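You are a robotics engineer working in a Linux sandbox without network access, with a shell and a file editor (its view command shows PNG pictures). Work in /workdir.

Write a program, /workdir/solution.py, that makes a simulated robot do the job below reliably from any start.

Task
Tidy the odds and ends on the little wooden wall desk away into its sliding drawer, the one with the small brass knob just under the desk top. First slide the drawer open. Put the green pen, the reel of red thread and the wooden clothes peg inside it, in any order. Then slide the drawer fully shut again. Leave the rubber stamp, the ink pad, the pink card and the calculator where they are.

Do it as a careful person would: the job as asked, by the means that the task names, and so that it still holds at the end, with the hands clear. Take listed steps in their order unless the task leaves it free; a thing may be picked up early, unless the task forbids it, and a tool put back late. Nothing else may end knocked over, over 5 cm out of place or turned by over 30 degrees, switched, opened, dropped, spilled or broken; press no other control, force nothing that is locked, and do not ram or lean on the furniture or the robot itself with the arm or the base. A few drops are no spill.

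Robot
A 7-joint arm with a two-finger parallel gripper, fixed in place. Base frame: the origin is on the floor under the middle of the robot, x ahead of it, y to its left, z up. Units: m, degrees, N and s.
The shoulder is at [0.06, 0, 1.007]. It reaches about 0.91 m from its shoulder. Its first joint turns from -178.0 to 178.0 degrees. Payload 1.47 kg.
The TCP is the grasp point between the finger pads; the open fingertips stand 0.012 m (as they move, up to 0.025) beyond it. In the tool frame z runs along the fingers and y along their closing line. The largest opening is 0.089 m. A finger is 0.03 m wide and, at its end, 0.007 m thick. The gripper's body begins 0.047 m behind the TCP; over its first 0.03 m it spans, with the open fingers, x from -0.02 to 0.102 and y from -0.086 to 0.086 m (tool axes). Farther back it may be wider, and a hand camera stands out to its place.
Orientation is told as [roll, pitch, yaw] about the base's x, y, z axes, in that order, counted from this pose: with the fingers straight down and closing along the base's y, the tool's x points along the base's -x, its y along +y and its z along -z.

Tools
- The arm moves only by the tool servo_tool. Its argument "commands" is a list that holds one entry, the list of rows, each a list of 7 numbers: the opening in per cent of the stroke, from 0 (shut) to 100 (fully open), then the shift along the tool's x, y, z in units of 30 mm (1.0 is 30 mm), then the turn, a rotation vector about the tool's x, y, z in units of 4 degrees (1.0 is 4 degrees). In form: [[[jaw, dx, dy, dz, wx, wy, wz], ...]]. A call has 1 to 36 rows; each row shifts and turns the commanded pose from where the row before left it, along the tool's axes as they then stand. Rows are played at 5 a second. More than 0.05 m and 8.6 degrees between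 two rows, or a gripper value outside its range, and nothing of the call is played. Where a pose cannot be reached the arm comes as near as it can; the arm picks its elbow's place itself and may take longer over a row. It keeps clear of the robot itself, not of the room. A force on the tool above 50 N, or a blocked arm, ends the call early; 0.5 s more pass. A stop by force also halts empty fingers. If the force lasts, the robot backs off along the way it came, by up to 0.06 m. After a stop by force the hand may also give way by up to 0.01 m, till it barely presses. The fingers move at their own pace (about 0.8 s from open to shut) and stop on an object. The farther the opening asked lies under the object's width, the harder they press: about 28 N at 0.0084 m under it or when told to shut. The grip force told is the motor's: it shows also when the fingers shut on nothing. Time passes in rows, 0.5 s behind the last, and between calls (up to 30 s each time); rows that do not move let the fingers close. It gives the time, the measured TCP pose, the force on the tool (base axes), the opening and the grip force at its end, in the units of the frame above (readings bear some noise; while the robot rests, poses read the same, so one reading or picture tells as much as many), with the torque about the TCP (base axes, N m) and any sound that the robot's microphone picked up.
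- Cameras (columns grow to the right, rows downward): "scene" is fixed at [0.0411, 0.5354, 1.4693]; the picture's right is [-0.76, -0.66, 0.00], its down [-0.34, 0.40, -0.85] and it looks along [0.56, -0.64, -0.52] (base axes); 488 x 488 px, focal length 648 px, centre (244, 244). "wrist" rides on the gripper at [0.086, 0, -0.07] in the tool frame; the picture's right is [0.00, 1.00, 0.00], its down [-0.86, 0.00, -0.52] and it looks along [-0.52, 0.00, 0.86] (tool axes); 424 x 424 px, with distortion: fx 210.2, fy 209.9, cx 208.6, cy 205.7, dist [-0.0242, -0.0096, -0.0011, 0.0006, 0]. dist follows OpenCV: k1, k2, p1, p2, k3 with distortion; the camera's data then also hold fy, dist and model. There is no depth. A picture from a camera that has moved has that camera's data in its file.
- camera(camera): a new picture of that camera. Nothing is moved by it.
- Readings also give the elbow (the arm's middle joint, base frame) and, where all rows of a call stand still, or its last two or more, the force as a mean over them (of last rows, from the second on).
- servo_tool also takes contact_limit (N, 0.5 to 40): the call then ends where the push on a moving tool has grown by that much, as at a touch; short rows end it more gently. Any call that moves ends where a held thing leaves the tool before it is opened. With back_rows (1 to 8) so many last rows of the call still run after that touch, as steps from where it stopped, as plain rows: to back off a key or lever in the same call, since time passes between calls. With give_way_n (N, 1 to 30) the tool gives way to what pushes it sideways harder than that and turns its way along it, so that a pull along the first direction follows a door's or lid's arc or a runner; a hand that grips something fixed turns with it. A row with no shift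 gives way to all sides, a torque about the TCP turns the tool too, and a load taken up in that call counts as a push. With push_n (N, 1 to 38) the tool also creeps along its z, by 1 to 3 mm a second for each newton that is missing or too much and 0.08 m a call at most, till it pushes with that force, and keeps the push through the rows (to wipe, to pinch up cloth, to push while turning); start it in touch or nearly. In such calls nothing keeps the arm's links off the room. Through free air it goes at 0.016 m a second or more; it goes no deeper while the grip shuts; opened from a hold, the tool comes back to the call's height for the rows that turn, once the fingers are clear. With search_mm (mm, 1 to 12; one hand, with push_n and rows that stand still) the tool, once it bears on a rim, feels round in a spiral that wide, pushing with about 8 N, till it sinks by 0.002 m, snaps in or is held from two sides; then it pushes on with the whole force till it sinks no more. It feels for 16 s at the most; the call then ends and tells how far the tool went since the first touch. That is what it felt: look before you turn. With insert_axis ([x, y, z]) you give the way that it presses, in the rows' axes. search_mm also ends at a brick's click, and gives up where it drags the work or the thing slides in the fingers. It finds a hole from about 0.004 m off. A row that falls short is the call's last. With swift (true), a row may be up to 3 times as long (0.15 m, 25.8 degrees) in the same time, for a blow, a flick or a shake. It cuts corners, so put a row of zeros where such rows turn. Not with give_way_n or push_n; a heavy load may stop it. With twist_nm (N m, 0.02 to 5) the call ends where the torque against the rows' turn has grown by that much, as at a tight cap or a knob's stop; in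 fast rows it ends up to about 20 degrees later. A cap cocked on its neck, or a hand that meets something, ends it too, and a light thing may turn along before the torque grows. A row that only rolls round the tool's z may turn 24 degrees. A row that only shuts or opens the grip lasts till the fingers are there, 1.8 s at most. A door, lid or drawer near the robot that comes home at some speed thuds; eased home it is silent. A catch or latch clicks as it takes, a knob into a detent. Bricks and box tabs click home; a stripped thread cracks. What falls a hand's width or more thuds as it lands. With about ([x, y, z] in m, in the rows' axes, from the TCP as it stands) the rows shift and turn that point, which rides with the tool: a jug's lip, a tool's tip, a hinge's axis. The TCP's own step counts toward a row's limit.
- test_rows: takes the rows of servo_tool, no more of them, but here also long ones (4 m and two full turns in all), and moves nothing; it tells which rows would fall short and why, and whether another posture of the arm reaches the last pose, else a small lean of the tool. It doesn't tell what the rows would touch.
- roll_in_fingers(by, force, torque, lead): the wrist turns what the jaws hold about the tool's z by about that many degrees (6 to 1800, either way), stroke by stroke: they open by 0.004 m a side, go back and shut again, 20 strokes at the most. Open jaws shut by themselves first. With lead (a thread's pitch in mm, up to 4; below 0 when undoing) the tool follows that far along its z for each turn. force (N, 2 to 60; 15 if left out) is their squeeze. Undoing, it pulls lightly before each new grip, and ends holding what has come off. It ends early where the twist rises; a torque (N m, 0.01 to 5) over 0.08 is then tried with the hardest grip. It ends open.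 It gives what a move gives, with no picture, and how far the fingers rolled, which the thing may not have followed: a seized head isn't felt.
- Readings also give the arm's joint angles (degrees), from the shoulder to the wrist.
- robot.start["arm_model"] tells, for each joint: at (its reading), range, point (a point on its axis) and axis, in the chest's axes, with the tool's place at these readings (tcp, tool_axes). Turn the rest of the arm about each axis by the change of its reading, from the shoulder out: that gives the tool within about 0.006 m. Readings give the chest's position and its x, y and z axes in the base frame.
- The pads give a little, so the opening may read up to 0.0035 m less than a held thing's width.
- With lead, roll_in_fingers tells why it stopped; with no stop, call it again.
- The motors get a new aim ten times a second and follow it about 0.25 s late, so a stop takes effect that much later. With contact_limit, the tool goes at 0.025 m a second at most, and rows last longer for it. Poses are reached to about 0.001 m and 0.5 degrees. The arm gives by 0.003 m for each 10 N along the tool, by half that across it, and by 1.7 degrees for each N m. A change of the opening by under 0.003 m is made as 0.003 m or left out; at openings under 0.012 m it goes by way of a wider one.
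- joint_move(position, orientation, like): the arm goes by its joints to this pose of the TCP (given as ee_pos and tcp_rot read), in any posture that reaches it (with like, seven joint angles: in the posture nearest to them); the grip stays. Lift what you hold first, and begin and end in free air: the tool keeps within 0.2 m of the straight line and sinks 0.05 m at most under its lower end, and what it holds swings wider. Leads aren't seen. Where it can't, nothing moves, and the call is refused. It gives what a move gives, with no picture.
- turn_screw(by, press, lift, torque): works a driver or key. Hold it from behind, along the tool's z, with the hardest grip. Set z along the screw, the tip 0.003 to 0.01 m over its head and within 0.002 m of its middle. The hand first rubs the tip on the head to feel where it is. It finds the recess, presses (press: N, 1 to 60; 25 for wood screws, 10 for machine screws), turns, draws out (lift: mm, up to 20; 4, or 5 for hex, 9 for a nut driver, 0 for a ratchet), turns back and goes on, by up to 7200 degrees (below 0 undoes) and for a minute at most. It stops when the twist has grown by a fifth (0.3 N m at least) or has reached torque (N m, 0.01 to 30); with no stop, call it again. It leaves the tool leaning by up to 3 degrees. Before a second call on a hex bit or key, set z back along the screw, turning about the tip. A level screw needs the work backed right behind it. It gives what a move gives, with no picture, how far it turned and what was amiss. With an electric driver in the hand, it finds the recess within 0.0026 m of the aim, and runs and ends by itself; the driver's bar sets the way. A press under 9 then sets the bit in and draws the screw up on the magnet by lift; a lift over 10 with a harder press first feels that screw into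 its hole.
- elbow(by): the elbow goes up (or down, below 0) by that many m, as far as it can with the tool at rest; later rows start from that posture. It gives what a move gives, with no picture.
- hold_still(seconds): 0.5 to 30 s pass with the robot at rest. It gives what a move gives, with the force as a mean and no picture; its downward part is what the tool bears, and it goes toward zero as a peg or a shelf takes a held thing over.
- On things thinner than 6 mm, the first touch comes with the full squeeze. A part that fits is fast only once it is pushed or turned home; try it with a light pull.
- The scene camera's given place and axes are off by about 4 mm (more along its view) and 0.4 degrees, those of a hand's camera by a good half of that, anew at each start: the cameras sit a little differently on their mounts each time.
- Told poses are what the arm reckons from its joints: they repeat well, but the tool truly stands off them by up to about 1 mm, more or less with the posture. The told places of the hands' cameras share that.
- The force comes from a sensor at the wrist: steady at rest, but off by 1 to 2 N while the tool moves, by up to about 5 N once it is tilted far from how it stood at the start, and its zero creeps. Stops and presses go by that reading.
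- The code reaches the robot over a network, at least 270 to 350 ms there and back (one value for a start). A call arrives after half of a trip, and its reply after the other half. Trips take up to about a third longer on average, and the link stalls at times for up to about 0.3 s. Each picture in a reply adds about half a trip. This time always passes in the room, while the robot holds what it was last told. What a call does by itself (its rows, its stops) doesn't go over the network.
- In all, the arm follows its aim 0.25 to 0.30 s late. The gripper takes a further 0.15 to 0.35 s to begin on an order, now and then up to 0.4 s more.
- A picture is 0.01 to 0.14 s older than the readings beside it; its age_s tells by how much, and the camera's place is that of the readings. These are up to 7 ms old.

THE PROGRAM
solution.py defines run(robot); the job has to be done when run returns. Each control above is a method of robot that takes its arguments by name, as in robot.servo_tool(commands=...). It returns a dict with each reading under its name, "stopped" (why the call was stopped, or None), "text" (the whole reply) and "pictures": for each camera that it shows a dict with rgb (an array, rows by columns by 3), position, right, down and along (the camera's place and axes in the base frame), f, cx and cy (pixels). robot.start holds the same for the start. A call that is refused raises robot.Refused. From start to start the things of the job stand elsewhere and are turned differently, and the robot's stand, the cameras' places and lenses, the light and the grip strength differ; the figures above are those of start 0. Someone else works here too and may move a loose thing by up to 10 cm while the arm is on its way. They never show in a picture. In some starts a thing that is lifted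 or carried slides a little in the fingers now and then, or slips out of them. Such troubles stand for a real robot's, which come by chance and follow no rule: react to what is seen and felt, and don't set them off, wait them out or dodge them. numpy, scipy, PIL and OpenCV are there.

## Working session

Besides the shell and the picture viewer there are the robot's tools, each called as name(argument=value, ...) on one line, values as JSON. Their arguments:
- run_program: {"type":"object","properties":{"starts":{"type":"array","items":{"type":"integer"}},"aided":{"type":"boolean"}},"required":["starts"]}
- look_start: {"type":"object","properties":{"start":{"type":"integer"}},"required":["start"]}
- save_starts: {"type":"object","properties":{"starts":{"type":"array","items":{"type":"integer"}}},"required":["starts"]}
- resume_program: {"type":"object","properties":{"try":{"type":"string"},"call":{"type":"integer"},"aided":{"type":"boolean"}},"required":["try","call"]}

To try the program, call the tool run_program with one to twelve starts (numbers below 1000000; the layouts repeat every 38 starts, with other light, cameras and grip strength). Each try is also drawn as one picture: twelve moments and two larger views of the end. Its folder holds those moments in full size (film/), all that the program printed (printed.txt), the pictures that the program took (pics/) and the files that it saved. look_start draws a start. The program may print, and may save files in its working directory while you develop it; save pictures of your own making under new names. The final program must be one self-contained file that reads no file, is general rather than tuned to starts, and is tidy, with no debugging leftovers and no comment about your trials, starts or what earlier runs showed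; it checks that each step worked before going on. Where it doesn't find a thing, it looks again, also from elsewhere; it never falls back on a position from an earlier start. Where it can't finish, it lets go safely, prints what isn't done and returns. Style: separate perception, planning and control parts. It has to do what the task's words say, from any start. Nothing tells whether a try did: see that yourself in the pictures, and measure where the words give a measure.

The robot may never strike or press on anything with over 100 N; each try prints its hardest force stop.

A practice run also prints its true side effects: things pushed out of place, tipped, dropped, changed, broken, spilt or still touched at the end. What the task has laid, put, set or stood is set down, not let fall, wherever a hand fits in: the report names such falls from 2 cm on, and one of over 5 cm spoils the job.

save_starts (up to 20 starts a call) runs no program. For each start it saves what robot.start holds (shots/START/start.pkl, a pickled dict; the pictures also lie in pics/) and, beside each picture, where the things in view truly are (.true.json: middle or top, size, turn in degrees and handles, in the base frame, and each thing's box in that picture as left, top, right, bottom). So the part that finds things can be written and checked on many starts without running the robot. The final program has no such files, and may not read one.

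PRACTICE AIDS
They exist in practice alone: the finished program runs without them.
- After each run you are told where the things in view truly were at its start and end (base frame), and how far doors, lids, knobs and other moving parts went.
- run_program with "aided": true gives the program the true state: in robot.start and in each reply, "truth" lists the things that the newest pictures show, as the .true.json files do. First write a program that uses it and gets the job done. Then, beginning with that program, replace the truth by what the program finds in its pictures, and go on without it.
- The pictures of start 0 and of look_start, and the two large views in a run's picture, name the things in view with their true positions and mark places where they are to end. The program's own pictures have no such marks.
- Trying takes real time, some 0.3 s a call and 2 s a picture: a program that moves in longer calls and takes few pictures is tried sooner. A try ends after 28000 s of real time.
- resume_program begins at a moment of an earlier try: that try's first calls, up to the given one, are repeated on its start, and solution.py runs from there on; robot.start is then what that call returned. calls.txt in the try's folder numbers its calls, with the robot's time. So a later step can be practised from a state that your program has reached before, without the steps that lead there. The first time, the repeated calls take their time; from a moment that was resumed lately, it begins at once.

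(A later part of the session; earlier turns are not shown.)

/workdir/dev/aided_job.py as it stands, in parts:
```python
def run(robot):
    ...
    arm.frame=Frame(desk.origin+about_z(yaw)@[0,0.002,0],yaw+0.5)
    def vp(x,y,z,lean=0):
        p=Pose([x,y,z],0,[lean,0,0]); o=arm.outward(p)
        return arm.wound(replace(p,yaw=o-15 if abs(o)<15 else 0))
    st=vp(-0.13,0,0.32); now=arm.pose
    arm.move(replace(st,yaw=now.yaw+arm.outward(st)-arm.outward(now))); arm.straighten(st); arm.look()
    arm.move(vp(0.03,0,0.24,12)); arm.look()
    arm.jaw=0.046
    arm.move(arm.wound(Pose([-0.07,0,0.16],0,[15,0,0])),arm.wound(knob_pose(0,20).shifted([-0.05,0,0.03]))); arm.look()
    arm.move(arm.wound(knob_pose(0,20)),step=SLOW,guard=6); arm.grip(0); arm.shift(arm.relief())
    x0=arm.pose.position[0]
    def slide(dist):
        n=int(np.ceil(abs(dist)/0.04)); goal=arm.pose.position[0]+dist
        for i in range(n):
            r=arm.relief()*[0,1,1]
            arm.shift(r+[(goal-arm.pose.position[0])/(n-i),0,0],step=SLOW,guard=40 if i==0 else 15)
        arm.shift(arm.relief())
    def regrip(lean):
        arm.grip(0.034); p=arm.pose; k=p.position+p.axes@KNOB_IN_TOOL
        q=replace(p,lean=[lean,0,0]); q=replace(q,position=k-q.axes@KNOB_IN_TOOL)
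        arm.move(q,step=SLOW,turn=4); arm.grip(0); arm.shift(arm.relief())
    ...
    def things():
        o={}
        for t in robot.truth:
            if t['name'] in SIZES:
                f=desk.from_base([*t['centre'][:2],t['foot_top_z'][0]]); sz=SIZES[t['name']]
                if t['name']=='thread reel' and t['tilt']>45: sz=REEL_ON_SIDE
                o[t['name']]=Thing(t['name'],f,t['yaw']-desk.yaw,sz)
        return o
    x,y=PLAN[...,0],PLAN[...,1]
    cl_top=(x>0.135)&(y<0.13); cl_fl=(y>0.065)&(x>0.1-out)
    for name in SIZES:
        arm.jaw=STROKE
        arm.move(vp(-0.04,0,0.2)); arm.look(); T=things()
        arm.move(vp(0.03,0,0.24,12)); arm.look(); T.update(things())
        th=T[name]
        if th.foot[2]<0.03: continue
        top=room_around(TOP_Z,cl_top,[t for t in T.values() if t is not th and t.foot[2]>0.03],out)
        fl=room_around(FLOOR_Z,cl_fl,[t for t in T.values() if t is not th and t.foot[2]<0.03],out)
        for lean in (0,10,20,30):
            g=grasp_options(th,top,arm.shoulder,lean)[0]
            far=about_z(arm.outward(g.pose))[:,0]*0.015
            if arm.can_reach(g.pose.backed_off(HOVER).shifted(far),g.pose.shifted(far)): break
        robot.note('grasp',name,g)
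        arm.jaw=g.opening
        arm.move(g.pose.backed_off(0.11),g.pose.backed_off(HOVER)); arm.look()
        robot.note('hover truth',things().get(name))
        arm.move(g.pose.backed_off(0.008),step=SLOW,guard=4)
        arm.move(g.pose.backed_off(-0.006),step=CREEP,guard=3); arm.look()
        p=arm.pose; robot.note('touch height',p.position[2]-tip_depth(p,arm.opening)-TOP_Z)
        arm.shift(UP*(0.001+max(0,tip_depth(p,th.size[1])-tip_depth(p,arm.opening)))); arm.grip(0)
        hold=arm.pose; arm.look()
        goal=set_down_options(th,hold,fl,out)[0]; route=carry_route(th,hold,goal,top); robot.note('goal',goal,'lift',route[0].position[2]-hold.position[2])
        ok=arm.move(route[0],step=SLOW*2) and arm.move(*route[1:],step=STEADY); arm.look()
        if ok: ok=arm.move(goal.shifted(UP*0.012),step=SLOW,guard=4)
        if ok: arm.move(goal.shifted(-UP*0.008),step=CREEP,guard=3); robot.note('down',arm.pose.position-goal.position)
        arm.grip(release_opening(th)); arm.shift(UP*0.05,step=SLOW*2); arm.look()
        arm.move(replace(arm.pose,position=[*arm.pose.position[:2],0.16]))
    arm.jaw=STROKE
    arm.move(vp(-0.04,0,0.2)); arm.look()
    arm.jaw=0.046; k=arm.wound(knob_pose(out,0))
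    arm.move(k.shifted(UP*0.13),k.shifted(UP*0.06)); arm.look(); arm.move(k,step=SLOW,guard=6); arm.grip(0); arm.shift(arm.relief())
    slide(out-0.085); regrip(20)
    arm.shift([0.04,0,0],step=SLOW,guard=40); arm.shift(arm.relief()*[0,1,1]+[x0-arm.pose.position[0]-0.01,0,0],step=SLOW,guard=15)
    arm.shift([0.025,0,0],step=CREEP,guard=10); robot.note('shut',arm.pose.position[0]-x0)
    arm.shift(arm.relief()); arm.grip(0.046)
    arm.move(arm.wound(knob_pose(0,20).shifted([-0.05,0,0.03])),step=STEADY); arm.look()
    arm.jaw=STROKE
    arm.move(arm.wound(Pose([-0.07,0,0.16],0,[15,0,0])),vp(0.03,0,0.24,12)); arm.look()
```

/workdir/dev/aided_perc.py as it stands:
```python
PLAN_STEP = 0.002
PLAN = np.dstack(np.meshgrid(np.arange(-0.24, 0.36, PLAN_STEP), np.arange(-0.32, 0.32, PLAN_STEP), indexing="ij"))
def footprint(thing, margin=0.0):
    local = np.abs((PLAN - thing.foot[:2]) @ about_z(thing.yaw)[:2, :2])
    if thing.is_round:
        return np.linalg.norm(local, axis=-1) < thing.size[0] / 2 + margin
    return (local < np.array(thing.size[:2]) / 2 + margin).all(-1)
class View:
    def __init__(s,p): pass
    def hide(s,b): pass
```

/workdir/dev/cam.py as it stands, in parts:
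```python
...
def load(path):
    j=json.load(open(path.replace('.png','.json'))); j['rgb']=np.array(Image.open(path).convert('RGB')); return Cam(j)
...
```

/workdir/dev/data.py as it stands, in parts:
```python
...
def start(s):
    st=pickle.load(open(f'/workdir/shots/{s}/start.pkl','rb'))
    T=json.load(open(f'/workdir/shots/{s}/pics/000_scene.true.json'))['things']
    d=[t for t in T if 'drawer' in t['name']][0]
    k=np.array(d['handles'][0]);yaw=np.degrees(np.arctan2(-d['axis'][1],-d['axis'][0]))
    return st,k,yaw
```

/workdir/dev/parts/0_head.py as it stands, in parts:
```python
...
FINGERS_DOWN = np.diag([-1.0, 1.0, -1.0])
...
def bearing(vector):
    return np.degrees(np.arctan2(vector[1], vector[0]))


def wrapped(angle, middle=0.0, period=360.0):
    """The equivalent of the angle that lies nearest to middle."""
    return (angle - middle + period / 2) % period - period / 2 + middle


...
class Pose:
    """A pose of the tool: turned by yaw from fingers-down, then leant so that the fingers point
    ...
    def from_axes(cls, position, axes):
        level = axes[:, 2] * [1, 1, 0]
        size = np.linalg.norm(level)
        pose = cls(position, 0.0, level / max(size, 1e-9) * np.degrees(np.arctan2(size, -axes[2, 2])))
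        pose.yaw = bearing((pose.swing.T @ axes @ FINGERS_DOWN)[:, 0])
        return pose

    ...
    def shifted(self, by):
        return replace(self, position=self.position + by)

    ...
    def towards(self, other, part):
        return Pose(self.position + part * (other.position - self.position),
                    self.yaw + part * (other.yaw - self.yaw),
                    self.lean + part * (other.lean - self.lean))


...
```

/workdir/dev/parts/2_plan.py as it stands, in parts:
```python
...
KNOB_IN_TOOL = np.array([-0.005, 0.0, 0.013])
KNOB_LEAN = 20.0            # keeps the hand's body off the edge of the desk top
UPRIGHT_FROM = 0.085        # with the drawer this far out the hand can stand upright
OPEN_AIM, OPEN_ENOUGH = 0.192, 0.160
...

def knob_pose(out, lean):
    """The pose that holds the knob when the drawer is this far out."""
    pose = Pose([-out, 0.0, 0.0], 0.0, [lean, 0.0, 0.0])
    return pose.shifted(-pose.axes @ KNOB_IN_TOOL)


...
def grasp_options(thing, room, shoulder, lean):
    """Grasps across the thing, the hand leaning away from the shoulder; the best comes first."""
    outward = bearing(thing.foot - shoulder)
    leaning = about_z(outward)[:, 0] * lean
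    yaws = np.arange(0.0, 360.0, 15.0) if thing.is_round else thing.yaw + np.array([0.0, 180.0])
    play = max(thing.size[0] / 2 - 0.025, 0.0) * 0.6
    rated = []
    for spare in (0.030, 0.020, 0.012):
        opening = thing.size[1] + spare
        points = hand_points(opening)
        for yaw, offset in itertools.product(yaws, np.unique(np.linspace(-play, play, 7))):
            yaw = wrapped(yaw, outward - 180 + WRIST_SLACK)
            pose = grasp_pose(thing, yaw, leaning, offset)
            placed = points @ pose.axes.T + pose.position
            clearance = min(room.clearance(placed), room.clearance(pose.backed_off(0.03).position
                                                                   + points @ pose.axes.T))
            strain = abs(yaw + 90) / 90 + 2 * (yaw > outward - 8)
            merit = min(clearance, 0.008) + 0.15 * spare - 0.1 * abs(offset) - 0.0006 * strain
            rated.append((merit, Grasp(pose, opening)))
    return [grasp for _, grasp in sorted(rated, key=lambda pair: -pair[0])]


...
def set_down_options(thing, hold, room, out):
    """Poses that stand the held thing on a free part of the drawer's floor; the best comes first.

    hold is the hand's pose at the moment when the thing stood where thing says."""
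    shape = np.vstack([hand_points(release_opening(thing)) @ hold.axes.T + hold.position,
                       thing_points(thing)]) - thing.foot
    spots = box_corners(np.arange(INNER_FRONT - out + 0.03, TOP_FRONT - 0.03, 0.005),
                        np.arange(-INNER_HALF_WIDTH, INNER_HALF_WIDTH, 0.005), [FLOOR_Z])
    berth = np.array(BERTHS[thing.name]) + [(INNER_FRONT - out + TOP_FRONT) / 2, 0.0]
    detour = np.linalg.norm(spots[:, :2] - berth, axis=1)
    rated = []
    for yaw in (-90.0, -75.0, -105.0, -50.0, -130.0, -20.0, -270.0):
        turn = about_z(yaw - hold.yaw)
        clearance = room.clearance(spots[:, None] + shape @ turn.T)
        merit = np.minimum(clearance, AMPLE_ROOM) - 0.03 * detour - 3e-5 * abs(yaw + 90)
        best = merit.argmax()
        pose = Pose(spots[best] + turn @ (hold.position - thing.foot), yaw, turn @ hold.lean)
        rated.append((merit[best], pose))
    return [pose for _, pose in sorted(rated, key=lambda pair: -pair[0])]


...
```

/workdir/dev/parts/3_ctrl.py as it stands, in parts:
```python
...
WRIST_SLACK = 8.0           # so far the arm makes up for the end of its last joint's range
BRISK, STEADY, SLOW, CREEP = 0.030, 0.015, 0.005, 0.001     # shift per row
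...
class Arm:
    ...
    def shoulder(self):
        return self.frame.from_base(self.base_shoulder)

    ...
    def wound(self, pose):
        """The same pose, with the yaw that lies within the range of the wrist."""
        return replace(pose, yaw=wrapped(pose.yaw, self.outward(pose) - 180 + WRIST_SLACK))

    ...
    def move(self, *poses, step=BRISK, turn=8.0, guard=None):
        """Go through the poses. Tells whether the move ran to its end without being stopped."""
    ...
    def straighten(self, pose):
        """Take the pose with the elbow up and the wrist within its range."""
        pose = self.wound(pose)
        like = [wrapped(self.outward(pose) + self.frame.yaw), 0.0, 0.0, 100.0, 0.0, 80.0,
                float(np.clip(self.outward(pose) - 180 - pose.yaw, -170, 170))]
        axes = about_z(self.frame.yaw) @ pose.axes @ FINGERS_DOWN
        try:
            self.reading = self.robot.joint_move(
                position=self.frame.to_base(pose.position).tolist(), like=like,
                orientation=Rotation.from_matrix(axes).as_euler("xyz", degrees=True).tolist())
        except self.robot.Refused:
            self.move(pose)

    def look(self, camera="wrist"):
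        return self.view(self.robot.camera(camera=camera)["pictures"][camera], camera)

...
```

```bash
cd /workdir; grep -v camera runs/005_start7/log.txt | sed 's/run\///; s/<module>\///; s/stopped in row/STOP/' | cut -c1-260 | sed -n '1,36p;72,200p'
```

```text
1 move 2.4 p [0.2814, -0.252, 1.115] [0.3, 0.0, -40.2] F [0.3, -0.1, 0.2] o 0.089 q [-104, -37, 36, 117, 21, 94, 149]  
2 straighten 9.3 p [0.2815, -0.2516, 1.1149] [-0.1, -0.1, -63.7] F [-0.1, -0.1, 0.3] o 0.089 q [-18, -30, -22, 118, -11, 90, -154]  
4 move 11.8 p [0.3964, -0.3634, 1.0352] [4.0, -11.1, -62.8] F [0.0, -0.5, 0.7] o 0.089 q [-15, -7, -31, 116, -4, 59, -162]  
6 move 15.0 p [0.3318, -0.3026, 0.8352] [0.0, -20.2, -44.2] F [0.0, 0.2, 0.0] o 0.0461 q [-14, -8, -37, 158, -14, 9, -175]  
8 move 18.7 p [0.3673, -0.336, 0.8052] [-0.5, -19.9, -44.6] F [-0.2, -0.3, 0.2] o 0.0461 q [80, -12, -134, 146, -40, 8, -153]  
9 grip 20.4 p [0.3662, -0.3376, 0.8057] [-0.6, -19.9, -44.8] F [-2.1, -1.7, 0.3] o 0.0218 q [80, -12, -134, 146, -40, 8, -153]  
10 shift/move 21.5 p [0.3662, -0.3376, 0.8057] [-0.6, -19.9, -44.8] F [-2.2, -2.3, 0.4] o 0.0218 q [80, -12, -134, 146, -40, 8, -153]  
11 slide/shift/move 23.6 p [0.3472, -0.319, 0.8055] [-0.4, -20.1, -44.7] F [5.6, -6.7, -2.8] o 0.0218 q [66, -8, -122, 152, -37, 5, -156]  
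12 slide/shift/move 25.6 p [0.3276, -0.2993, 0.8053] [-0.5, -20.2, -44.7] F [5.8, -6.9, 0.4] o 0.0218 q [36, -7, -93, 157, -44, 4, -151]  
13 slide/shift/move 27.9 p [0.3066, -0.2781, 0.8053] [-0.7, -20.2, -44.6] F [6.0, -6.0, 0.4] o 0.0218 q [12, -12, -74, 160, -59, 6, -141]  
14 slide/shift/move 29.0 p [0.3066, -0.2781, 0.8053] [-0.6, -20.2, -44.6] F [2.6, -3.2, 0.7] o 0.0218 q [12, -12, -74, 160, -59, 6, -141]  
15 regrip/grip 30.5 p [0.3052, -0.2766, 0.8043] [-0.3, -19.8, -44.2] F [0.1, -0.2, 0.2] o 0.0346 q [13, -12, -75, 160, -58, 7, -142]  
16 regrip/move 32.3 p [0.3084, -0.2785, 0.8063] [-0.1, -0.2, -44.3] F [0.1, 0.1, -0.3] o 0.0346 q [39, -20, -90, 147, -34, 38, -159]  
17 regrip/grip 34.0 p [0.3079, -0.2798, 0.8065] [-0.2, -0.3, -44.5] F [-1.9, -2.0, 0.0] o 0.0218 q [39, -20, -90, 147, -34, 38, -158]  
18 regrip/shift/move 35.1 p [0.3079, -0.2798, 0.8065] [-0.2, -0.3, -44.5] F [-2.0, -1.8, 0.0] o 0.0218 q [39, -20, -90, 147, -34, 38, -158]  
19 slide/shift/move 37.5 p [0.2851, -0.257, 0.8063] [-0.1, -0.7, -44.5] F [6.3, -5.7, 0.0] o 0.0218 q [24, -24, -77, 153, -39, 39, -156]  
20 slide/shift/move 40.0 p [0.2576, -0.2299, 0.8066] [0.0, -0.6, -44.5] F [7.8, -4.1, -1.1] o 0.0218 q [11, -30, -68, 160, -45, 42, -153]  
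21 slide/shift/move 42.5 p [0.2322, -0.2043, 0.8067] [0.0, -0.6, -44.5] F [8.6, -3.9, -1.2] o 0.0218 q [1, -38, -61, 166, -49, 45, -151]  
22 slide/shift/move 43.6 p [0.2321, -0.2043, 0.8067] [0.0, -0.4, -44.5] F [3.6, -3.0, 0.1] o 0.0218 q [2, -38, -61, 166, -49, 46, -151]  
23 grip 45.7 p [0.2321, -0.2043, 0.8067] [0.0, -0.4, -44.5] F [-0.1, -0.6, 0.0] o 0.0464 q [2, -38, -61, 166, -49, 46, -151]  
24 move 47.0 p [0.2309, -0.2036, 0.8668] [-0.1, -0.2, -44.5] F [0.2, 0.3, 0.0] o 0.0464 q [-2, -49, -50, 162, -41, 62, -153]  
26 shift/move 48.7 p [0.2307, -0.2037, 0.9273] [-0.1, -0.2, -44.5] F [-0.2, 0.1, -0.3] o 0.0464 q [-2, -55, -42, 156, -35, 74, -154]  
27 move 50.8 p [0.3453, -0.3167, 0.9948] [0.0, 0.2, -63.2] F [-0.1, -0.5, -0.2] o 0.089 q [18, -19, -59, 122, -18, 70, -150]  
29 move 52.7 p [0.3941, -0.3646, 1.0353] [3.5, -11.3, -62.9] F [-0.2, -0.1, 0.2] o 0.089 q [21, -14, -63, 115, -16, 60, -154]  
31 can_reach test every row is in reach
grasp pen Grasp(pose=Pose(position=array([ 0.06276093, -0.09970206,  0.09088852]), yaw=np.float64(-80.0), lean=array([ 0., -0.,  0.])), opening=0.040999999999999995)
32 move 56.8 p [0.3477, -0.4594, 0.9401] [0.1, 0.0, -124.9] F [-0.1, -0.1, 0.0] o 0.0413 q [-3, 31, -67, 101, 30, 69, -134]  
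hover truth Thing(name='pen', foot=array([ 0.06276093, -0.09970206,  0.065     ]), yaw=np.float64(-80.0), size=(0.142, 0.011, 0.01))
34 move 60.1 p [0.3477, -0.4589, 0.8942] [0.1, 0.0, -124.8] F [0.0, -0.4, 0.3] o 0.0413 q [-5, 33, -63, 105, 33, 63, -135]  
35 move 63.5 p [0.3477, -0.459, 0.8834] [0.1, 0.0, -124.8] F [0.4, 0.3, 0.6] o 0.0413 q [-6, 34, -62, 106, 34, 61, -136] STOP 13: the force on the tool changed by as much as was ask 
touch height -0.0004002221157537178
37 shift/move 65.1 p [0.3477, -0.4587, 0.8857] [0.2, 0.0, -124.8] F [0.0, -0.2, 0.1] o 0.0413 q [-5, 34, -62, 106, 34, 62, -136]  
38 grip 67.0 p [0.3477, -0.4588, 0.8855] [0.2, 0.0, -124.8] F [0.0, -0.1, 0.1] o 0.0099 q [-5, 34, -62, 106, 34, 62, -136]  
goal Pose(position=array([-0.08805174, -0.11443627, -0.0075    ]), yaw=-90.0, lean=array([2.00000000e-01, 3.65404549e-17, 0.00000000e+00])) lift 0.01800000000000007
40 move 70.5 p [0.3476, -0.4589, 0.904] [0.2, 0.0, -124.8] F [-0.3, -0.1, -0.3] o 0.0099 q [-5, 32, -63, 105, 32, 64, -134]  
41 move 74.0 p [0.2295, -0.3625, 0.9036] [-0.1, 0.2, -135.2] F [0.3, -0.5, 0.0] o 0.0099 q [44, 23, -112, 136, 26, 56, -130]  
81 shift/move 147.3 p [0.4314, -0.3746, 0.8862] [0.2, 0.0, -135.2] F [0.4, -0.4, 0.3] o 0.0589 q [98, -20, -139, 111, -16, 55, -79]  
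82 grip 149.0 p [0.4315, -0.3748, 0.8868] [0.2, 0.0, -135.3] F [0.3, -0.4, 1.9] o 0.0282 q [98, -20, -139, 110, -16, 55, -79]  
goal Pose(position=array([-0.08890689,  0.01536657, -0.0062    ]), yaw=-20.0, lean=array([0.06840403, 0.18793852, 0.        ])) lift 0.01800000000000007
84 move 152.8 p [0.4314, -0.3744, 0.9042] [0.2, 0.0, -135.3] F [0.0, -0.2, 0.3] o 0.0282 q [97, -19, -138, 109, -15, 57, -80]  
85 move 156.1 p [0.3206, -0.2706, 0.9052] [0.1, 0.0, -64.7] F [0.2, 0.0, 0.2] o 0.0282 q [90, 18, -138, 141, 15, 53, -174]  
87 move 161.6 p [0.3209, -0.2705, 0.8003] [0.1, 0.0, -64.7] F [0.2, 0.2, -0.4] o 0.0282 q [83, -1, -129, 148, -1, 31, -161]  
88 move 165.2 p [0.3205, -0.2708, 0.789] [0.1, 0.0, -65.2] F [-0.1, 0.1, 0.4] o 0.0282 q [83, -4, -130, 148, -6, 29, -156] STOP 14: the force on the tool changed by as much as was ask 
down [-0.000148   -0.00072946  0.0002    ]
89 grip 166.7 p [0.3205, -0.2707, 0.7889] [0.1, 0.0, -65.1] F [-0.3, 0.1, -0.1] o 0.0406 q [83, -4, -130, 148, -6, 29, -156]  
90 shift/move 168.6 p [0.3207, -0.2708, 0.839] [0.1, 0.0, -65.1] F [0.1, 0.1, 0.0] o 0.0406 q [83, 9, -128, 146, 11, 39, -169]  
92 move 170.7 p [0.3208, -0.271, 0.955] [0.1, -0.1, -65.2] F [0.4, -0.1, 0.2] o 0.0406 q [89, 23, -139, 136, 17, 63, -175]  
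93 move 172.7 p [0.3446, -0.3161, 0.9942] [0.1, 0.0, -62.9] F [0.3, -0.3, 0.1] o 0.089 q [84, 13, -136, 122, 10, 68, -174]  
95 move 174.8 p [0.2906, -0.2586, 0.9665] [-0.6, 0.0, -54.4] F [-0.1, -0.3, 0.1] o 0.0461 q [127, 24, -176, 140, 1, 64, -175]  {'out of reach, approached as far as the arm can': 'row 4 (row 4: joint 3, 7 at its end (1 is at the shoulder); short by 0.028 m and 
97 move 177.4 p [0.2847, -0.2496, 0.9444] [-1.0, 0.2, -53.3] F [-0.3, -0.2, -0.1] o 0.0461 q [127, 25, -174, 144, 2, 60, -176]  {'out of reach, approached as far as the arm can': 'row 6 (row 6: joint 3, 7 at its end (1 is at the shoulder); short by 0.006 m and
98 grip 179.0 p [0.2848, -0.2496, 0.9445] [-1.0, 0.2, -53.3] F [-0.4, -0.1, 0.0] o 0.0 q [127, 25, -174, 144, 2, 60, -176]  
99 shift/move 180.1 p [0.2848, -0.2496, 0.9445] [-1.0, 0.2, -53.3] F [-0.5, -0.1, 0.0] o 0.0 q [127, 25, -174, 144, 2, 60, -176]  
100 slide/shift/move 182.6 p [0.3101, -0.2761, 0.9445] [-1.0, 0.2, -53.3] F [-0.2, -0.1, 0.0] o 0.0 q [125, 17, -173, 138, 1, 59, -175]  
101 slide/shift/move 185.0 p [0.3343, -0.3013, 0.9441] [-1.0, 0.2, -53.3] F [-0.2, 0.0, -0.3] o 0.0 q [119, 10, -167, 132, 2, 59, -176]  
102 slide/shift/move 187.5 p [0.361, -0.3271, 0.944] [-1.0, 0.2, -53.3] F [-0.2, -0.2, 0.2] o 0.0 q [110, 3, -157, 124, 0, 59, -174]  
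103 slide/shift/move 188.6 p [0.3608, -0.3278, 0.944] [-1.0, 0.2, -53.3] F [0.2, -0.1, 0.4] o 0.0 q [110, 3, -158, 124, 0, 59, -174]  
104 regrip/grip 190.5 p [0.3609, -0.3278, 0.9441] [-1.0, 0.2, -53.3] F [0.1, -0.1, 0.3] o 0.0339 q [110, 3, -158, 124, 0, 59, -174]  
105 regrip/move 192.5 p [0.3588, -0.3236, 0.9417] [2.5, -19.9, -54.3] F [0.1, 0.2, 0.2] o 0.0339 q [128, 16, -175, 145, 3, 31, -176]  
106 regrip/grip 194.4 p [0.3587, -0.3234, 0.9415] [2.5, -20.0, -54.4] F [-0.2, 0.2, 0.2] o 0.0 q [128, 16, -175, 145, 3, 31, -176]  
107 regrip/shift/move 195.6 p [0.3587, -0.3234, 0.9415] [2.5, -20.0, -54.4] F [-0.3, 0.3, 0.2] o 0.0 q [128, 16, -175, 145, 3, 31, -176]  
108 shift/move 198.1 p [0.3864, -0.3518, 0.9415] [2.5, -20.0, -54.3] F [-0.3, -0.1, 0.1] o 0.0 q [126, 8, -173, 138, 2, 30, -175]  
109 shift/move 200.5 p [0.3629, -0.3273, 0.9423] [2.5, -20.0, -54.4] F [0.1, 0.2, 0.2] o 0.0 q [126, 15, -173, 144, 4, 31, -176]  
110 shift/move 207.2 p [0.3777, -0.346, 0.9427] [2.5, -20.0, -54.4] F [0.3, 0.1, 0.1] o 0.0 q [124, 10, -172, 140, 3, 31, -176]  
shut 0.014090984317744679
111 shift/move 208.2 p [0.3777, -0.3459, 0.9427] [2.5, -20.0, -54.4] F [0.4, 0.1, 0.2] o 0.0 q [124, 10, -172, 140, 3, 31, -176]  
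112 grip 210.1 p [0.3777, -0.3459, 0.9426] [2.5, -20.0, -54.4] F [0.4, 0.1, 0.2] o 0.0461 q [124, 10, -172, 140, 3, 31, -176]  
113 move 212.2 p [0.3746, -0.3398, 0.9311] [2.1, -19.8, -53.7] F [-0.3, 0.0, -0.2] o 0.0461 q [124, 10, -171, 142, 3, 29, -176]  {'out of reach, approached as far as the arm can': 'row 2 (row 2: joint 3, 7 at its end (1 is at the shoulder); short by 0.014 m an
115 move 214.3 p [0.3668, -0.3312, 0.9344] [1.0, -19.2, -52.2] F [-0.1, 0.3, 0.1] o 0.089 q [128, 13, -175, 143, 1, 31, -176]  {'out of reach, approached as far as the arm can': 'row 1 (row 1: joint 3, 7 at its end (1 is at the shoulder); short by 0.012 m and 
```

```bash
cd /workdir/dev; cat > kin.py <<'E'
import pickle,numpy as np
from scipy.spatial.transform import Rotation as Rot
M=pickle.load(open('/workdir/shots/0/start.pkl','rb'))['arm_model']
at=np.array(M['at']);pt=np.array(M['point']);ax=np.array(M['axis'])
def fk(q):
    R=np.eye(3);t=np.zeros(3);P=[];A=[]
    for i in range(7):
        P.append(R@pt[i]+t);A.append(R@ax[i])
        Ri=Rot.from_rotvec(ax[i]*np.radians(q[i]-at[i])).as_matrix()
        t=t+R@(pt[i]-Ri@pt[i]);R=R@Ri
    p=R@M['tcp']+t
    J=np.vstack([np.cross(A,p-np.array(P)).T,np.array(A).T])
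    return p+[0,0,1.007],R@np.array(M['tool_axes']).T,J
def ik(q,p,R,fix3=False,n=30):
    q=np.array(q,float)
    for _ in range(n):
        p0,R0,J=fk(q)
        e=np.r_[p-p0,Rot.from_matrix(R@R0.T).as_rotvec()]
        if abs(e).max()<1e-4:break
        if fix3:J[:,2]=0
        d=J.T@np.linalg.solve(J@J.T+1e-5*np.eye(6),e)
        q+=np.degrees(d)*min(1,.15/abs(d).max())
    return q
E
cat > t5.py <<'E'
import sys;sys.path.insert(0,'/workdir')
from kin import *
exec(open('parts/0_head.py').read())
def kp(out,t,phi):
    R=Rotation.from_euler('x',phi,degrees=True).as_matrix()@Pose([0,0,0],0,[t,0,0]).axes
    return Pose.from_axes(np.array([-out,0,0])-R@[-.005,0,.013],R)
def follow(q,K,poses):
    out=[]
    for a,b in zip(poses,poses[1:]):
        for f in np.linspace(0,1,12)[1:]:
            p=a.towards(b,f); q=ik(q,p.position+K,p.axes)
        out.append(np.round(q).astype(int))
    return out
np.set_printoptions(linewidth=250)
for kx,ky in ((.52,-.022),(.654,.02),(.554,.07),(.604,.22)):
  for phi in (0,-12,12):
    K=np.array([kx,ky,.795]); az=bearing([kx-.06-.13,ky])
    st=Pose([-.13,0,.32],min(az-20,0)); q=ik([az,0,0,100,0,80,-160],st.position+K,st.axes,True)
    o=follow(q,K,[st,Pose([.03,0,.24],st.yaw,[12,0,0]),kp(0,20,phi).shifted([-.06,0,.15]),kp(0,20,phi).shifted([-.05,0,.03]),kp(0,20,phi),kp(.085,20,phi),kp(.085,0,phi),kp(.192,0,phi),kp(.192,0,phi).shifted([0,0,.12])])
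    print(kx,ky,phi,' '.join(str(x[[0,1,2,4,5,6]].tolist()).replace(' ','') for x in o[1:]))
E
python3 t5.py
```

```text
0.52 -0.022 0 [-1,-28,-3,0,36,-183] [2,-8,-5,3,9,-186] [3,6,-4,11,4,-192] [2,-7,-4,10,1,-192] [-4,-2,1,0,33,-183] [-5,-23,0,0,34,-185] [-5,-41,0,0,63,-185]
0.52 -0.022 -12 [-3,-28,4,-16,36,-169] [-17,-7,14,-41,13,-147] [-19,7,14,-58,13,-132] [-20,-6,12,-62,8,-130] [-9,-1,10,-21,35,-161] [-6,-22,9,-15,35,-165] [-1,-41,6,-9,63,-173]
0.52 -0.022 12 [2,-27,-10,15,38,-197] [16,-7,-20,41,16,-220] [18,8,-20,59,17,-234] [18,-7,-20,58,12,-235] [9,0,-17,20,37,-205] [3,-21,-17,10,36,-201] [-1,-39,-12,4,64,-193]
0.654 0.02 0 [1,-1,1,-1,34,-177] [2,14,0,-3,15,-175] [1,25,0,-3,14,-175] [3,13,-1,-4,7,-174] [1,20,2,-1,40,-177] [1,3,2,0,34,-177] [1,-11,2,0,56,-177]
0.654 0.02 -12 [6,0,0,-22,37,-160] [7,15,-3,-35,21,-147] [6,26,-3,-34,20,-148] [11,14,-8,-44,15,-138] [5,21,2,-18,44,-160] [5,4,2,-20,38,-156] [6,-10,3,-13,58,-164]
0.654 0.02 12 [-3,-1,2,20,35,-194] [-4,14,5,33,18,-206] [-3,26,5,31,18,-206] [-8,14,11,41,12,-215] [-2,20,0,18,42,-195] [-3,4,1,21,36,-199] [-4,-11,0,14,57,-192]
0.554 0.07 0 [11,-19,0,-6,34,-165] [7,-1,1,-15,11,-157] [7,12,0,-17,8,-157] [11,0,-5,-30,4,-145] [13,5,-3,0,34,-171] [14,-14,-1,-1,32,-166] [14,-31,-1,-1,59,-166]
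0.554 0.07 -12 [10,-17,5,-23,40,-151] [5,1,6,-45,22,-131] [5,13,5,-50,20,-127] [6,1,4,-57,18,-119] [7,7,8,-20,40,-150] [9,-11,10,-16,38,-148] [12,-27,8,-8,62,-156]
0.554 0.07 12 [12,-20,-6,13,32,-181] [22,-1,-11,40,11,-205] [20,13,-9,52,11,-216] [21,1,-6,62,6,-222] [17,5,-11,23,35,-194] [17,-14,-10,19,31,-189] [12,-32,-7,10,57,-179]
0.604 0.22 0 [29,0,-2,-15,38,-142] [29,14,-4,-23,20,-134] [26,25,-4,-20,18,-138] [35,14,-9,-29,14,-126] [22,20,4,-2,40,-153] [25,5,7,-1,34,-147] [25,-9,7,1,56,-149]
0.604 0.22 -12 [34,4,-2,-27,49,-134] [34,17,-4,-36,33,-124] [31,27,-5,-34,31,-127] [37,16,-6,-41,29,-116] [28,23,2,-15,50,-140] [32,9,5,-15,45,-132] [32,-3,5,-10,65,-138]
0.604 0.22 12 [25,-3,-1,4,29,-157] [24,13,1,11,9,-164] [20,24,2,13,9,-167] [25,13,2,13,2,-164] [17,18,6,17,34,-171] [20,3,9,22,27,-170] [19,-13,8,17,49,-163]
```

```bash
cd /workdir; cat > dev/show.py <<'E'
import sys,pickle,glob,numpy as np
from PIL import Image,ImageDraw
out=sys.argv[1];cols=int(sys.argv[2]);W=int(sys.argv[3]);fs=sys.argv[4:]
im=Image.new('RGB',(W*cols,W*((len(fs)+cols-1)//cols)))
for i,f in enumerate(fs):
    d=pickle.load(open(f,'rb'));p=Image.fromarray((255*(d['pic']['rgb']/255)**.75).astype('u1')).resize((W,W),Image.LANCZOS)
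    ImageDraw.Draw(p).text((4,W-14),f[-22:],fill='blue');im.paste(p,((i%cols)*W,(i//cols)*W))
im.save(out)
E
python3 dev/show.py pics/a.png 6 300 $(ls runs/005_start0/c0*.pkl | head -24)
```

```text
(no output)
```

View /workdir/pics/a.png

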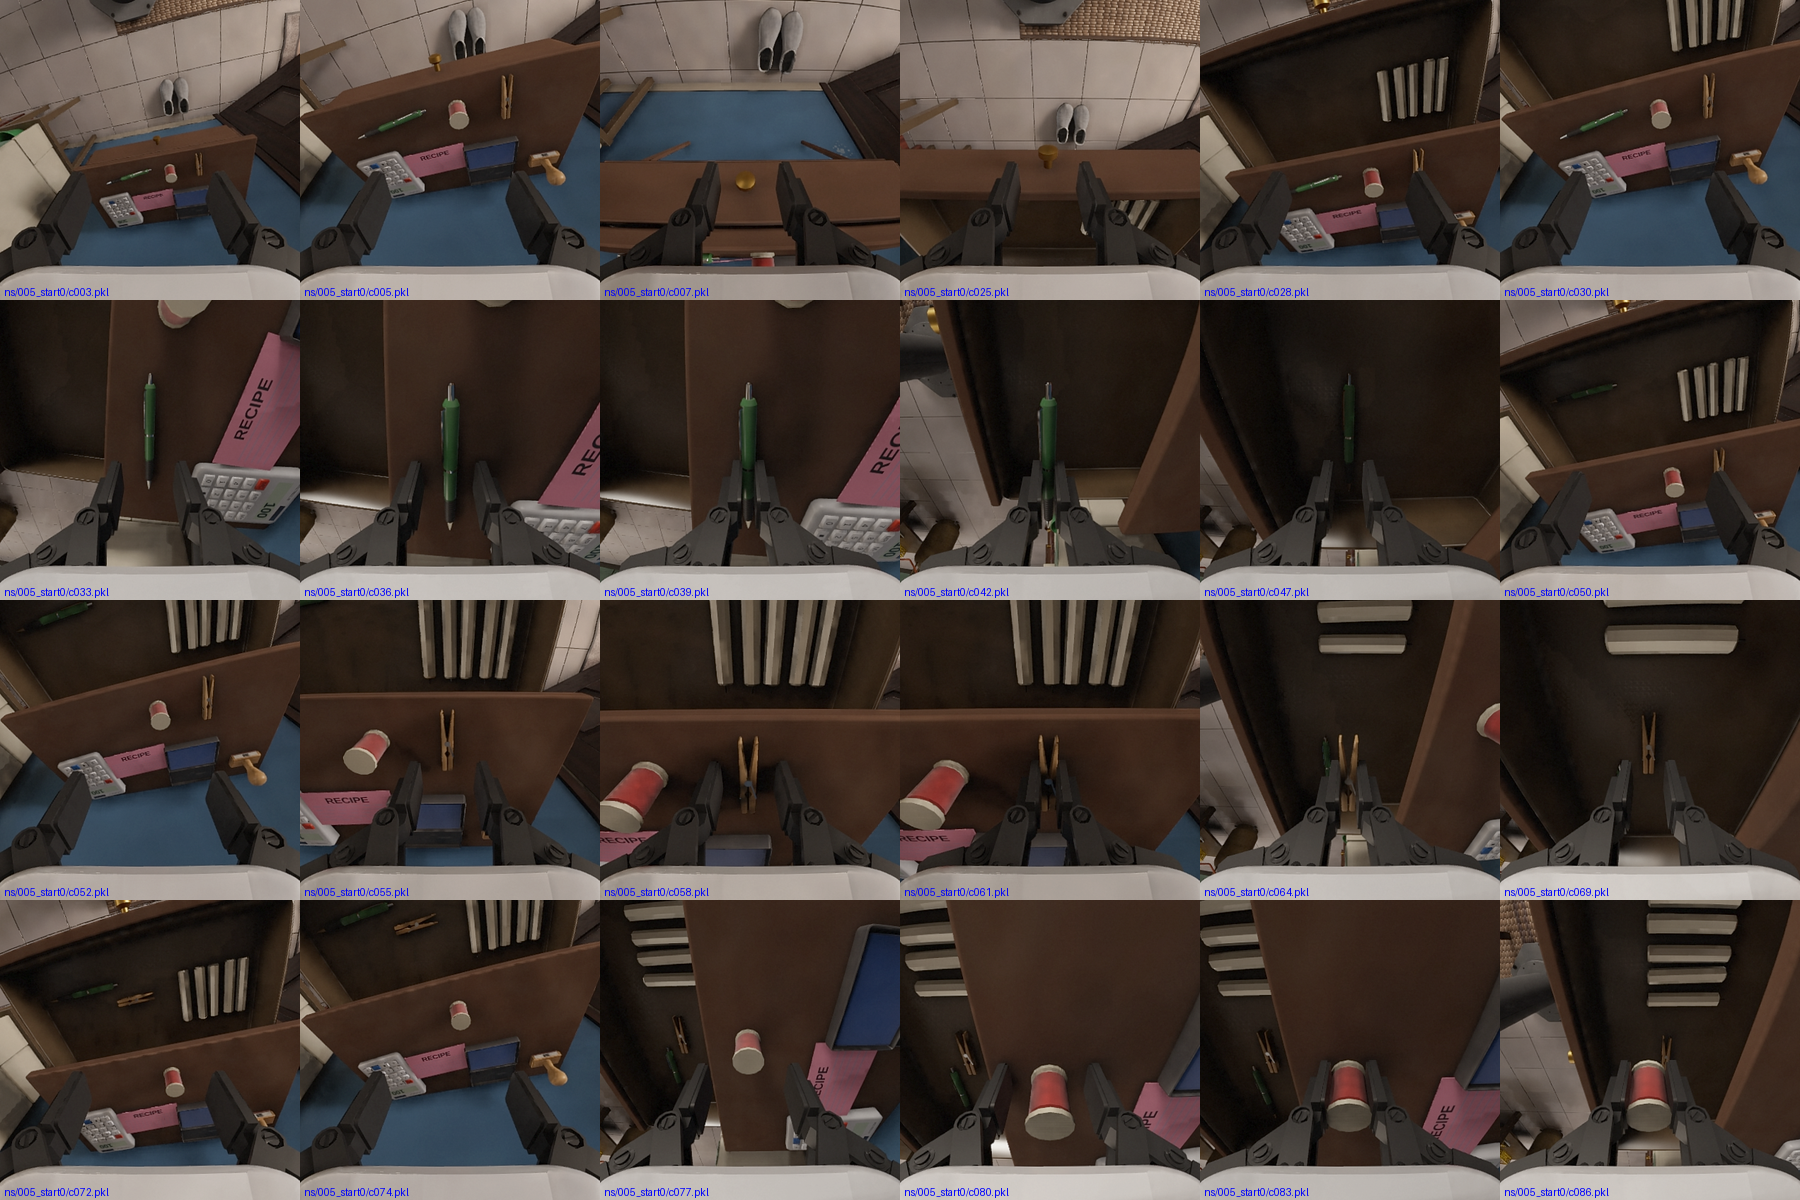

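```bash
cd /workdir; python3 - <<'E'
import re
p=open('dev/parts/2_plan.py').read()
p=p.replace('''def knob_pose(out, lean):
    """The pose that holds the knob when the drawer is this far out."""
    pose = Pose([-out, 0.0, 0.0], 0.0, [lean, 0.0, 0.0])
    return pose.shifted(-pose.axes @ KNOB_IN_TOOL)
''','''def knob_pose(out, lean, shoulder):
    """The pose that holds the knob when the drawer is this far out.

    The hand is also rolled about the knob's axis, which keeps the wrist off its end stop."""
    side = 1.0 if shoulder[1] <= 0 else -1.0
    axes = Rotation.from_euler("yx", [-lean, -side * KNOB_ROLL], degrees=True).as_matrix() @ FINGERS_DOWN
    pose = Pose.from_axes([-out, 0.0, 0.0] - axes @ KNOB_IN_TOOL, axes)
    return replace(pose, yaw=wrapped(pose.yaw, 180 * (side - 1)))


def view_pose(position, lean, shoulder):
    """A pose to look at the desk from, with the camera on the robot's side of the hand."""
    outward = bearing(np.subtract(position, shoulder))
    return Pose(position, min(0.0, outward - WRIST_MARGIN), [lean, 0.0, 0.0])
''')
p=p.replace("UPRIGHT_FROM =","KNOB_ROLL = 12.0\nWRIST_MARGIN = 18.0         # the wrist's range ends where the camera faces the shoulder\nUPRIGHT_FROM =")
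p=p.replace("outward - 180 + WRIST_SLACK","outward - 180").replace("2 * (yaw > outward - 8)","3 * (abs(yaw - outward + 180) > 180 - WRIST_MARGIN)")
p=p.replace("(-90.0, -75.0, -105.0, -50.0, -130.0, -20.0, -270.0)","(-90.0, -75.0, -105.0, -55.0, -125.0, -270.0)")
open('dev/parts/2_plan.py','w').write(p)
c=open('dev/parts/3_ctrl.py').read()
c=re.sub(r"WRIST_SLACK = .*\n","",c)
c=re.sub(r"    def wound.*?\n\n","",c,flags=re.S).replace("        pose = self.wound(pose)\n","")
open('dev/parts/3_ctrl.py','w').write(c)
j=open('dev/aided_job.py').read()
j=re.sub(r"    def vp.*?else 0\)\)\n","    def vp(x,y,z,lean=0): return view_pose([x,y,z],lean,arm.shoulder)\n    def kp(o,l): return knob_pose(o,l,arm.shoulder)\n",j,flags=re.S)
j=j.replace("arm.wound(Pose([-0.07,0,0.16],0,[15,0,0]))","replace(kp(0,0),position=[-0.07,0,0.16])").replace("arm.wound(knob_pose(0,20)","(kp(0,20)").replace("arm.wound(knob_pose(out,0))","kp(out,0); arm.move(replace(kp(0,0),position=[-0.07,0,0.16]))")
j=j.replace("q=replace(p,lean=[lean,0,0]);","q=kp(0,lean);")
j=j.replace("        arm.move(vp(-0.04,0,0.2)); arm.look(); T=things()","        arm.move(vp(-0.04,0,0.2))\n        if abs(arm.reading['joint angles'][2])>45: arm.straighten(vp(-0.04,0,0.2))\n        arm.look(); T=things()")
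j=j.replace("hold=arm.pose; arm.look()","hold=arm.pose").replace("step=STEADY); arm.look()\n        if ok","step=STEADY)\n        if ok")
open('dev/aided_job.py','w').write(j)
E
cat dev/parts/0_head.py dev/aided_perc.py dev/parts/2_plan.py dev/parts/3_ctrl.py dev/logwrap.py dev/aided_job.py > solution.py; python3 -c "import solution"
```

```text
(no output)
```

run_program(starts=[7,4,8,12,14,17], aided=true)

```text
start 7: the program ran to its end; ended at 251 s after 115 calls; force stops 0; side effects: none; picture: runs/006_start7/film.png
truly, at the start (base frame, m): order desk drawer middle [0.455, -0.426, 0.782], slid to 0.0 (shut 0.0, open 0.203); pen middle [0.347, -0.459, 0.865], turned -125.0 degrees; thread reel middle [0.431, -0.375, 0.88], turned -45.0 degrees; clothes peg middle [0.488, -0.318, 0.865], turned -45.0 degrees
truly, at the end (base frame, m): order desk drawer middle [0.455, -0.426, 0.782], slid to -0.0 (shut 0.0, open 0.203); index card middle [0.467, -0.502, 0.867], turned 45.0 degrees; ink pad middle [0.58, -0.452, 0.868], turned -135.0 degrees; calculator middle [0.403, -0.601, 0.87], turned -129.0 degrees; rubber stamp middle [0.672, -0.374, 0.899], turned -135.0 degrees; ceiling fan regulator middle [0.608, -0.466, 1.25], turned to 0.0 degrees (shut 0.0, open 240.0); wash room light switch middle [0.714, -0.402, 1.25], turned to 7.0 degrees (shut -7.0, open 7.0); work light switch middle [0.742, -0.374, 1.25], turned to 7.0 degrees (shut -7.0, open 7.0); sink light switch middle [0.77, -0.345, 1.25], turned to -7.0 degrees (shut -7.0, open 7.0)
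truly, parts that move: order desk drawer slides from 0 (shut) to 203 (open) mm: 0 at the start, 0 to 191.6 on the way, -0 at the end; ceiling fan regulator turns from 0 (shut) to 240 (open) degrees: 0 at the start, 0 to 0 on the way, 0 at the end; wash room light switch turns from -7 (shut) to 7 (open) degrees: 7 at the start, 7 to 7 on the way, 7 at the end; work light switch turns from -7 (shut) to 7 (open) degrees: 7 at the start, 7 to 7 on the way, 7 at the end; sink light switch turns from -7 (shut) to 7 (open) degrees: -7 at the start, -7 to -7 on the way, -7 at the end

start 4: the program ran to its end; ended at 218 s after 111 calls; force stops 0; side effects: none; picture: runs/006_start4/film.png
truly, at the start (base frame, m): order desk drawer middle [0.723, 0.17, 0.782], slid to 0.0 (shut 0.0, open 0.203); pen middle [0.67, 0.07, 0.865], turned -80.0 degrees; thread reel middle [0.67, 0.19, 0.88], turned 0.0 degrees; clothes peg middle [0.67, 0.27, 0.865], turned 0.0 degrees; rice dispenser lid middle [0.713, -0.54, 1.108], turned to -0.0 degrees (shut 0.0, open 84.0)
truly, at the end (base frame, m): order desk drawer middle [0.723, 0.17, 0.782], slid to 0.0 (shut 0.0, open 0.203); index card middle [0.785, 0.125, 0.867], turned 90.0 degrees; ink pad middle [0.83, 0.24, 0.868], turned -90.0 degrees; calculator middle [0.81, 0.01, 0.87], turned -84.0 degrees; rubber stamp middle [0.84, 0.36, 0.899], turned -90.0 degrees
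truly, parts that move: order desk drawer slides from 0 (shut) to 203 (open) mm: 0 at the start, 0 to 191.8 on the way, 0 at the end; rice dispenser lid turns from 0 (shut) to 84 (open) degrees: -0 at the start, -0 to -0 on the way, -0 at the end

start 8: the program ran to its end; ended at 221 s after 111 calls; force stops 0; side effects: none; picture: runs/006_start8/film.png
truly, at the start (base frame, m): order desk drawer middle [0.773, 0.02, 0.782], slid to 0.0 (shut 0.0, open 0.203); pen middle [0.72, -0.08, 0.865], turned -80.0 degrees; thread reel middle [0.72, 0.04, 0.88], turned 0.0 degrees; clothes peg middle [0.72, 0.12, 0.865], turned 0.0 degrees
truly, at the end (base frame, m): order desk drawer middle [0.773, 0.02, 0.782], slid to -0.0 (shut 0.0, open 0.203); index card middle [0.835, -0.025, 0.867], turned 90.0 degrees; ink pad middle [0.88, 0.09, 0.868], turned -90.0 degrees; calculator middle [0.86, -0.14, 0.87], turned -84.0 degrees; rubber stamp middle [0.89, 0.21, 0.899], turned -90.0 degrees; ceiling fan regulator middle [0.909, 0.1, 1.25], turned to 0.0 degrees (shut 0.0, open 240.0); wash room light switch middle [0.939, 0.22, 1.25], turned to 7.0 degrees (shut -7.0, open 7.0); work light switch middle [0.939, 0.26, 1.25], turned to 7.0 degrees (shut -7.0, open 7.0); sink light switch middle [0.939, 0.3, 1.25], turned to -7.0 degrees (shut -7.0, open 7.0)
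truly, parts that move: order desk drawer slides from 0 (shut) to 203 (open) mm: 0 at the start, 0 to 191.7 on the way, -0 at the end; ceiling fan regulator turns from 0 (shut) to 240 (open) degrees: 0 at the start, 0 to 0 on the way, 0 at the end; wash room light switch turns from -7 (shut) to 7 (open) degrees: 7 at the start, 7 to 7 on the way, 7 at the end; work light switch turns from -7 (shut) to 7 (open) degrees: 7 at the start, 7 to 7 on the way, 7 at the end; sink light switch turns from -7 (shut) to 7 (open) degrees: -7 at the start, -7 to -7 on the way, -7 at the end

start 12: the program ran to its end; ended at 224 s after 111 calls; force stops 0; side effects: none; picture: runs/006_start12/film.png
truly, at the start (base frame, m): order desk drawer middle [0.773, 0.02, 0.782], slid to 0.0 (shut 0.0, open 0.203); pen middle [0.72, -0.08, 0.865], turned -80.0 degrees; thread reel middle [0.72, 0.04, 0.88], turned 0.0 degrees; clothes peg middle [0.72, 0.12, 0.865], turned 0.0 degrees
truly, at the end (base frame, m): order desk drawer middle [0.773, 0.02, 0.782], slid to 0.0 (shut 0.0, open 0.203); index card middle [0.835, -0.025, 0.867], turned 90.0 degrees; ink pad middle [0.88, 0.09, 0.868], turned -90.0 degrees; calculator middle [0.86, -0.14, 0.87], turned -84.0 degrees; rubber stamp middle [0.89, 0.21, 0.899], turned -90.0 degrees; ceiling fan regulator middle [0.909, 0.1, 1.25], turned to 0.0 degrees (shut 0.0, open 240.0); wash room light switch middle [0.939, 0.22, 1.25], turned to 7.0 degrees (shut -7.0, open 7.0); work light switch middle [0.939, 0.26, 1.25], turned to 7.0 degrees (shut -7.0, open 7.0); sink light switch middle [0.939, 0.3, 1.25], turned to -7.0 degrees (shut -7.0, open 7.0)
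truly, parts that move: order desk drawer slides from 0 (shut) to 203 (open) mm: 0 at the start, 0 to 191.2 on the way, 0 at the end; ceiling fan regulator turns from 0 (shut) to 240 (open) degrees: 0 at the start, 0 to 0 on the way, 0 at the end; wash room light switch turns from -7 (shut) to 7 (open) degrees: 7 at the start, 7 to 7 on the way, 7 at the end; work light switch turns from -7 (shut) to 7 (open) degrees: 7 at the start, 7 to 7 on the way, 7 at the end; sink light switch turns from -7 (shut) to 7 (open) degrees: -7 at the start, -7 to -7 on the way, -7 at the end

start 14: the program ran to its end; ended at 223 s after 110 calls; force stops 0; side effects: order pen was dropped, not set down; pen was let fall 5 cm into its place; picture: runs/006_start14/film.png
truly, at the start (base frame, m): order desk drawer middle [0.723, 0.07, 0.782], slid to 0.0 (shut 0.0, open 0.203); pen middle [0.67, -0.03, 0.865], turned -80.0 degrees; thread reel middle [0.67, 0.09, 0.88], turned 0.0 degrees; clothes peg middle [0.67, 0.17, 0.865], turned 0.0 degrees
truly, at the end (base frame, m): order desk drawer middle [0.723, 0.07, 0.782], slid to 0.0 (shut 0.0, open 0.203); index card middle [0.785, 0.025, 0.867], turned 90.0 degrees; ink pad middle [0.83, 0.14, 0.868], turned -90.0 degrees; calculator middle [0.81, -0.09, 0.87], turned -84.0 degrees; rubber stamp middle [0.84, 0.26, 0.899], turned -90.0 degrees; ceiling fan regulator middle [0.859, 0.15, 1.25], turned to 0.0 degrees (shut 0.0, open 240.0)
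truly, parts that move: order desk drawer slides from 0 (shut) to 203 (open) mm: 0 at the start, 0 to 191.4 on the way, 0 at the end; ceiling fan regulator turns from 0 (shut) to 240 (open) degrees: 0 at the start, 0 to 0 on the way, 0 at the end

start 17: the program ran to its end; ended at 219 s after 111 calls; force stops 0; side effects: none; picture: runs/006_start17/film.png
truly, at the start (base frame, m): order desk drawer middle [0.391, 0.49, 0.782], slid to 0.0 (shut 0.0, open 0.203); pen middle [0.424, 0.382, 0.865], turned -35.0 degrees; thread reel middle [0.339, 0.467, 0.88], turned 45.0 degrees; clothes peg middle [0.283, 0.523, 0.865], turned 45.0 degrees; index card middle [0.467, 0.502, 0.867], turned 135.0 degrees; ink pad middle [0.417, 0.615, 0.868], turned -45.0 degrees; rubber stamp middle [0.339, 0.707, 0.899], turned -45.0 degrees; calculator middle [0.566, 0.438, 0.87], turned -39.0 degrees
truly, at the end (base frame, m): order desk drawer middle [0.391, 0.49, 0.782], slid to 0.0 (shut 0.0, open 0.203); index card middle [0.467, 0.502, 0.867], turned 135.0 degrees; ink pad middle [0.417, 0.615, 0.868], turned -45.0 degrees; calculator middle [0.566, 0.438, 0.87], turned -39.0 degrees; rubber stamp middle [0.339, 0.707, 0.899], turned -45.0 degrees
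truly, parts that move: order desk drawer slides from 0 (shut) to 203 (open) mm: 0 at the start, 0 to 191.9 on the way, 0 at the end
```

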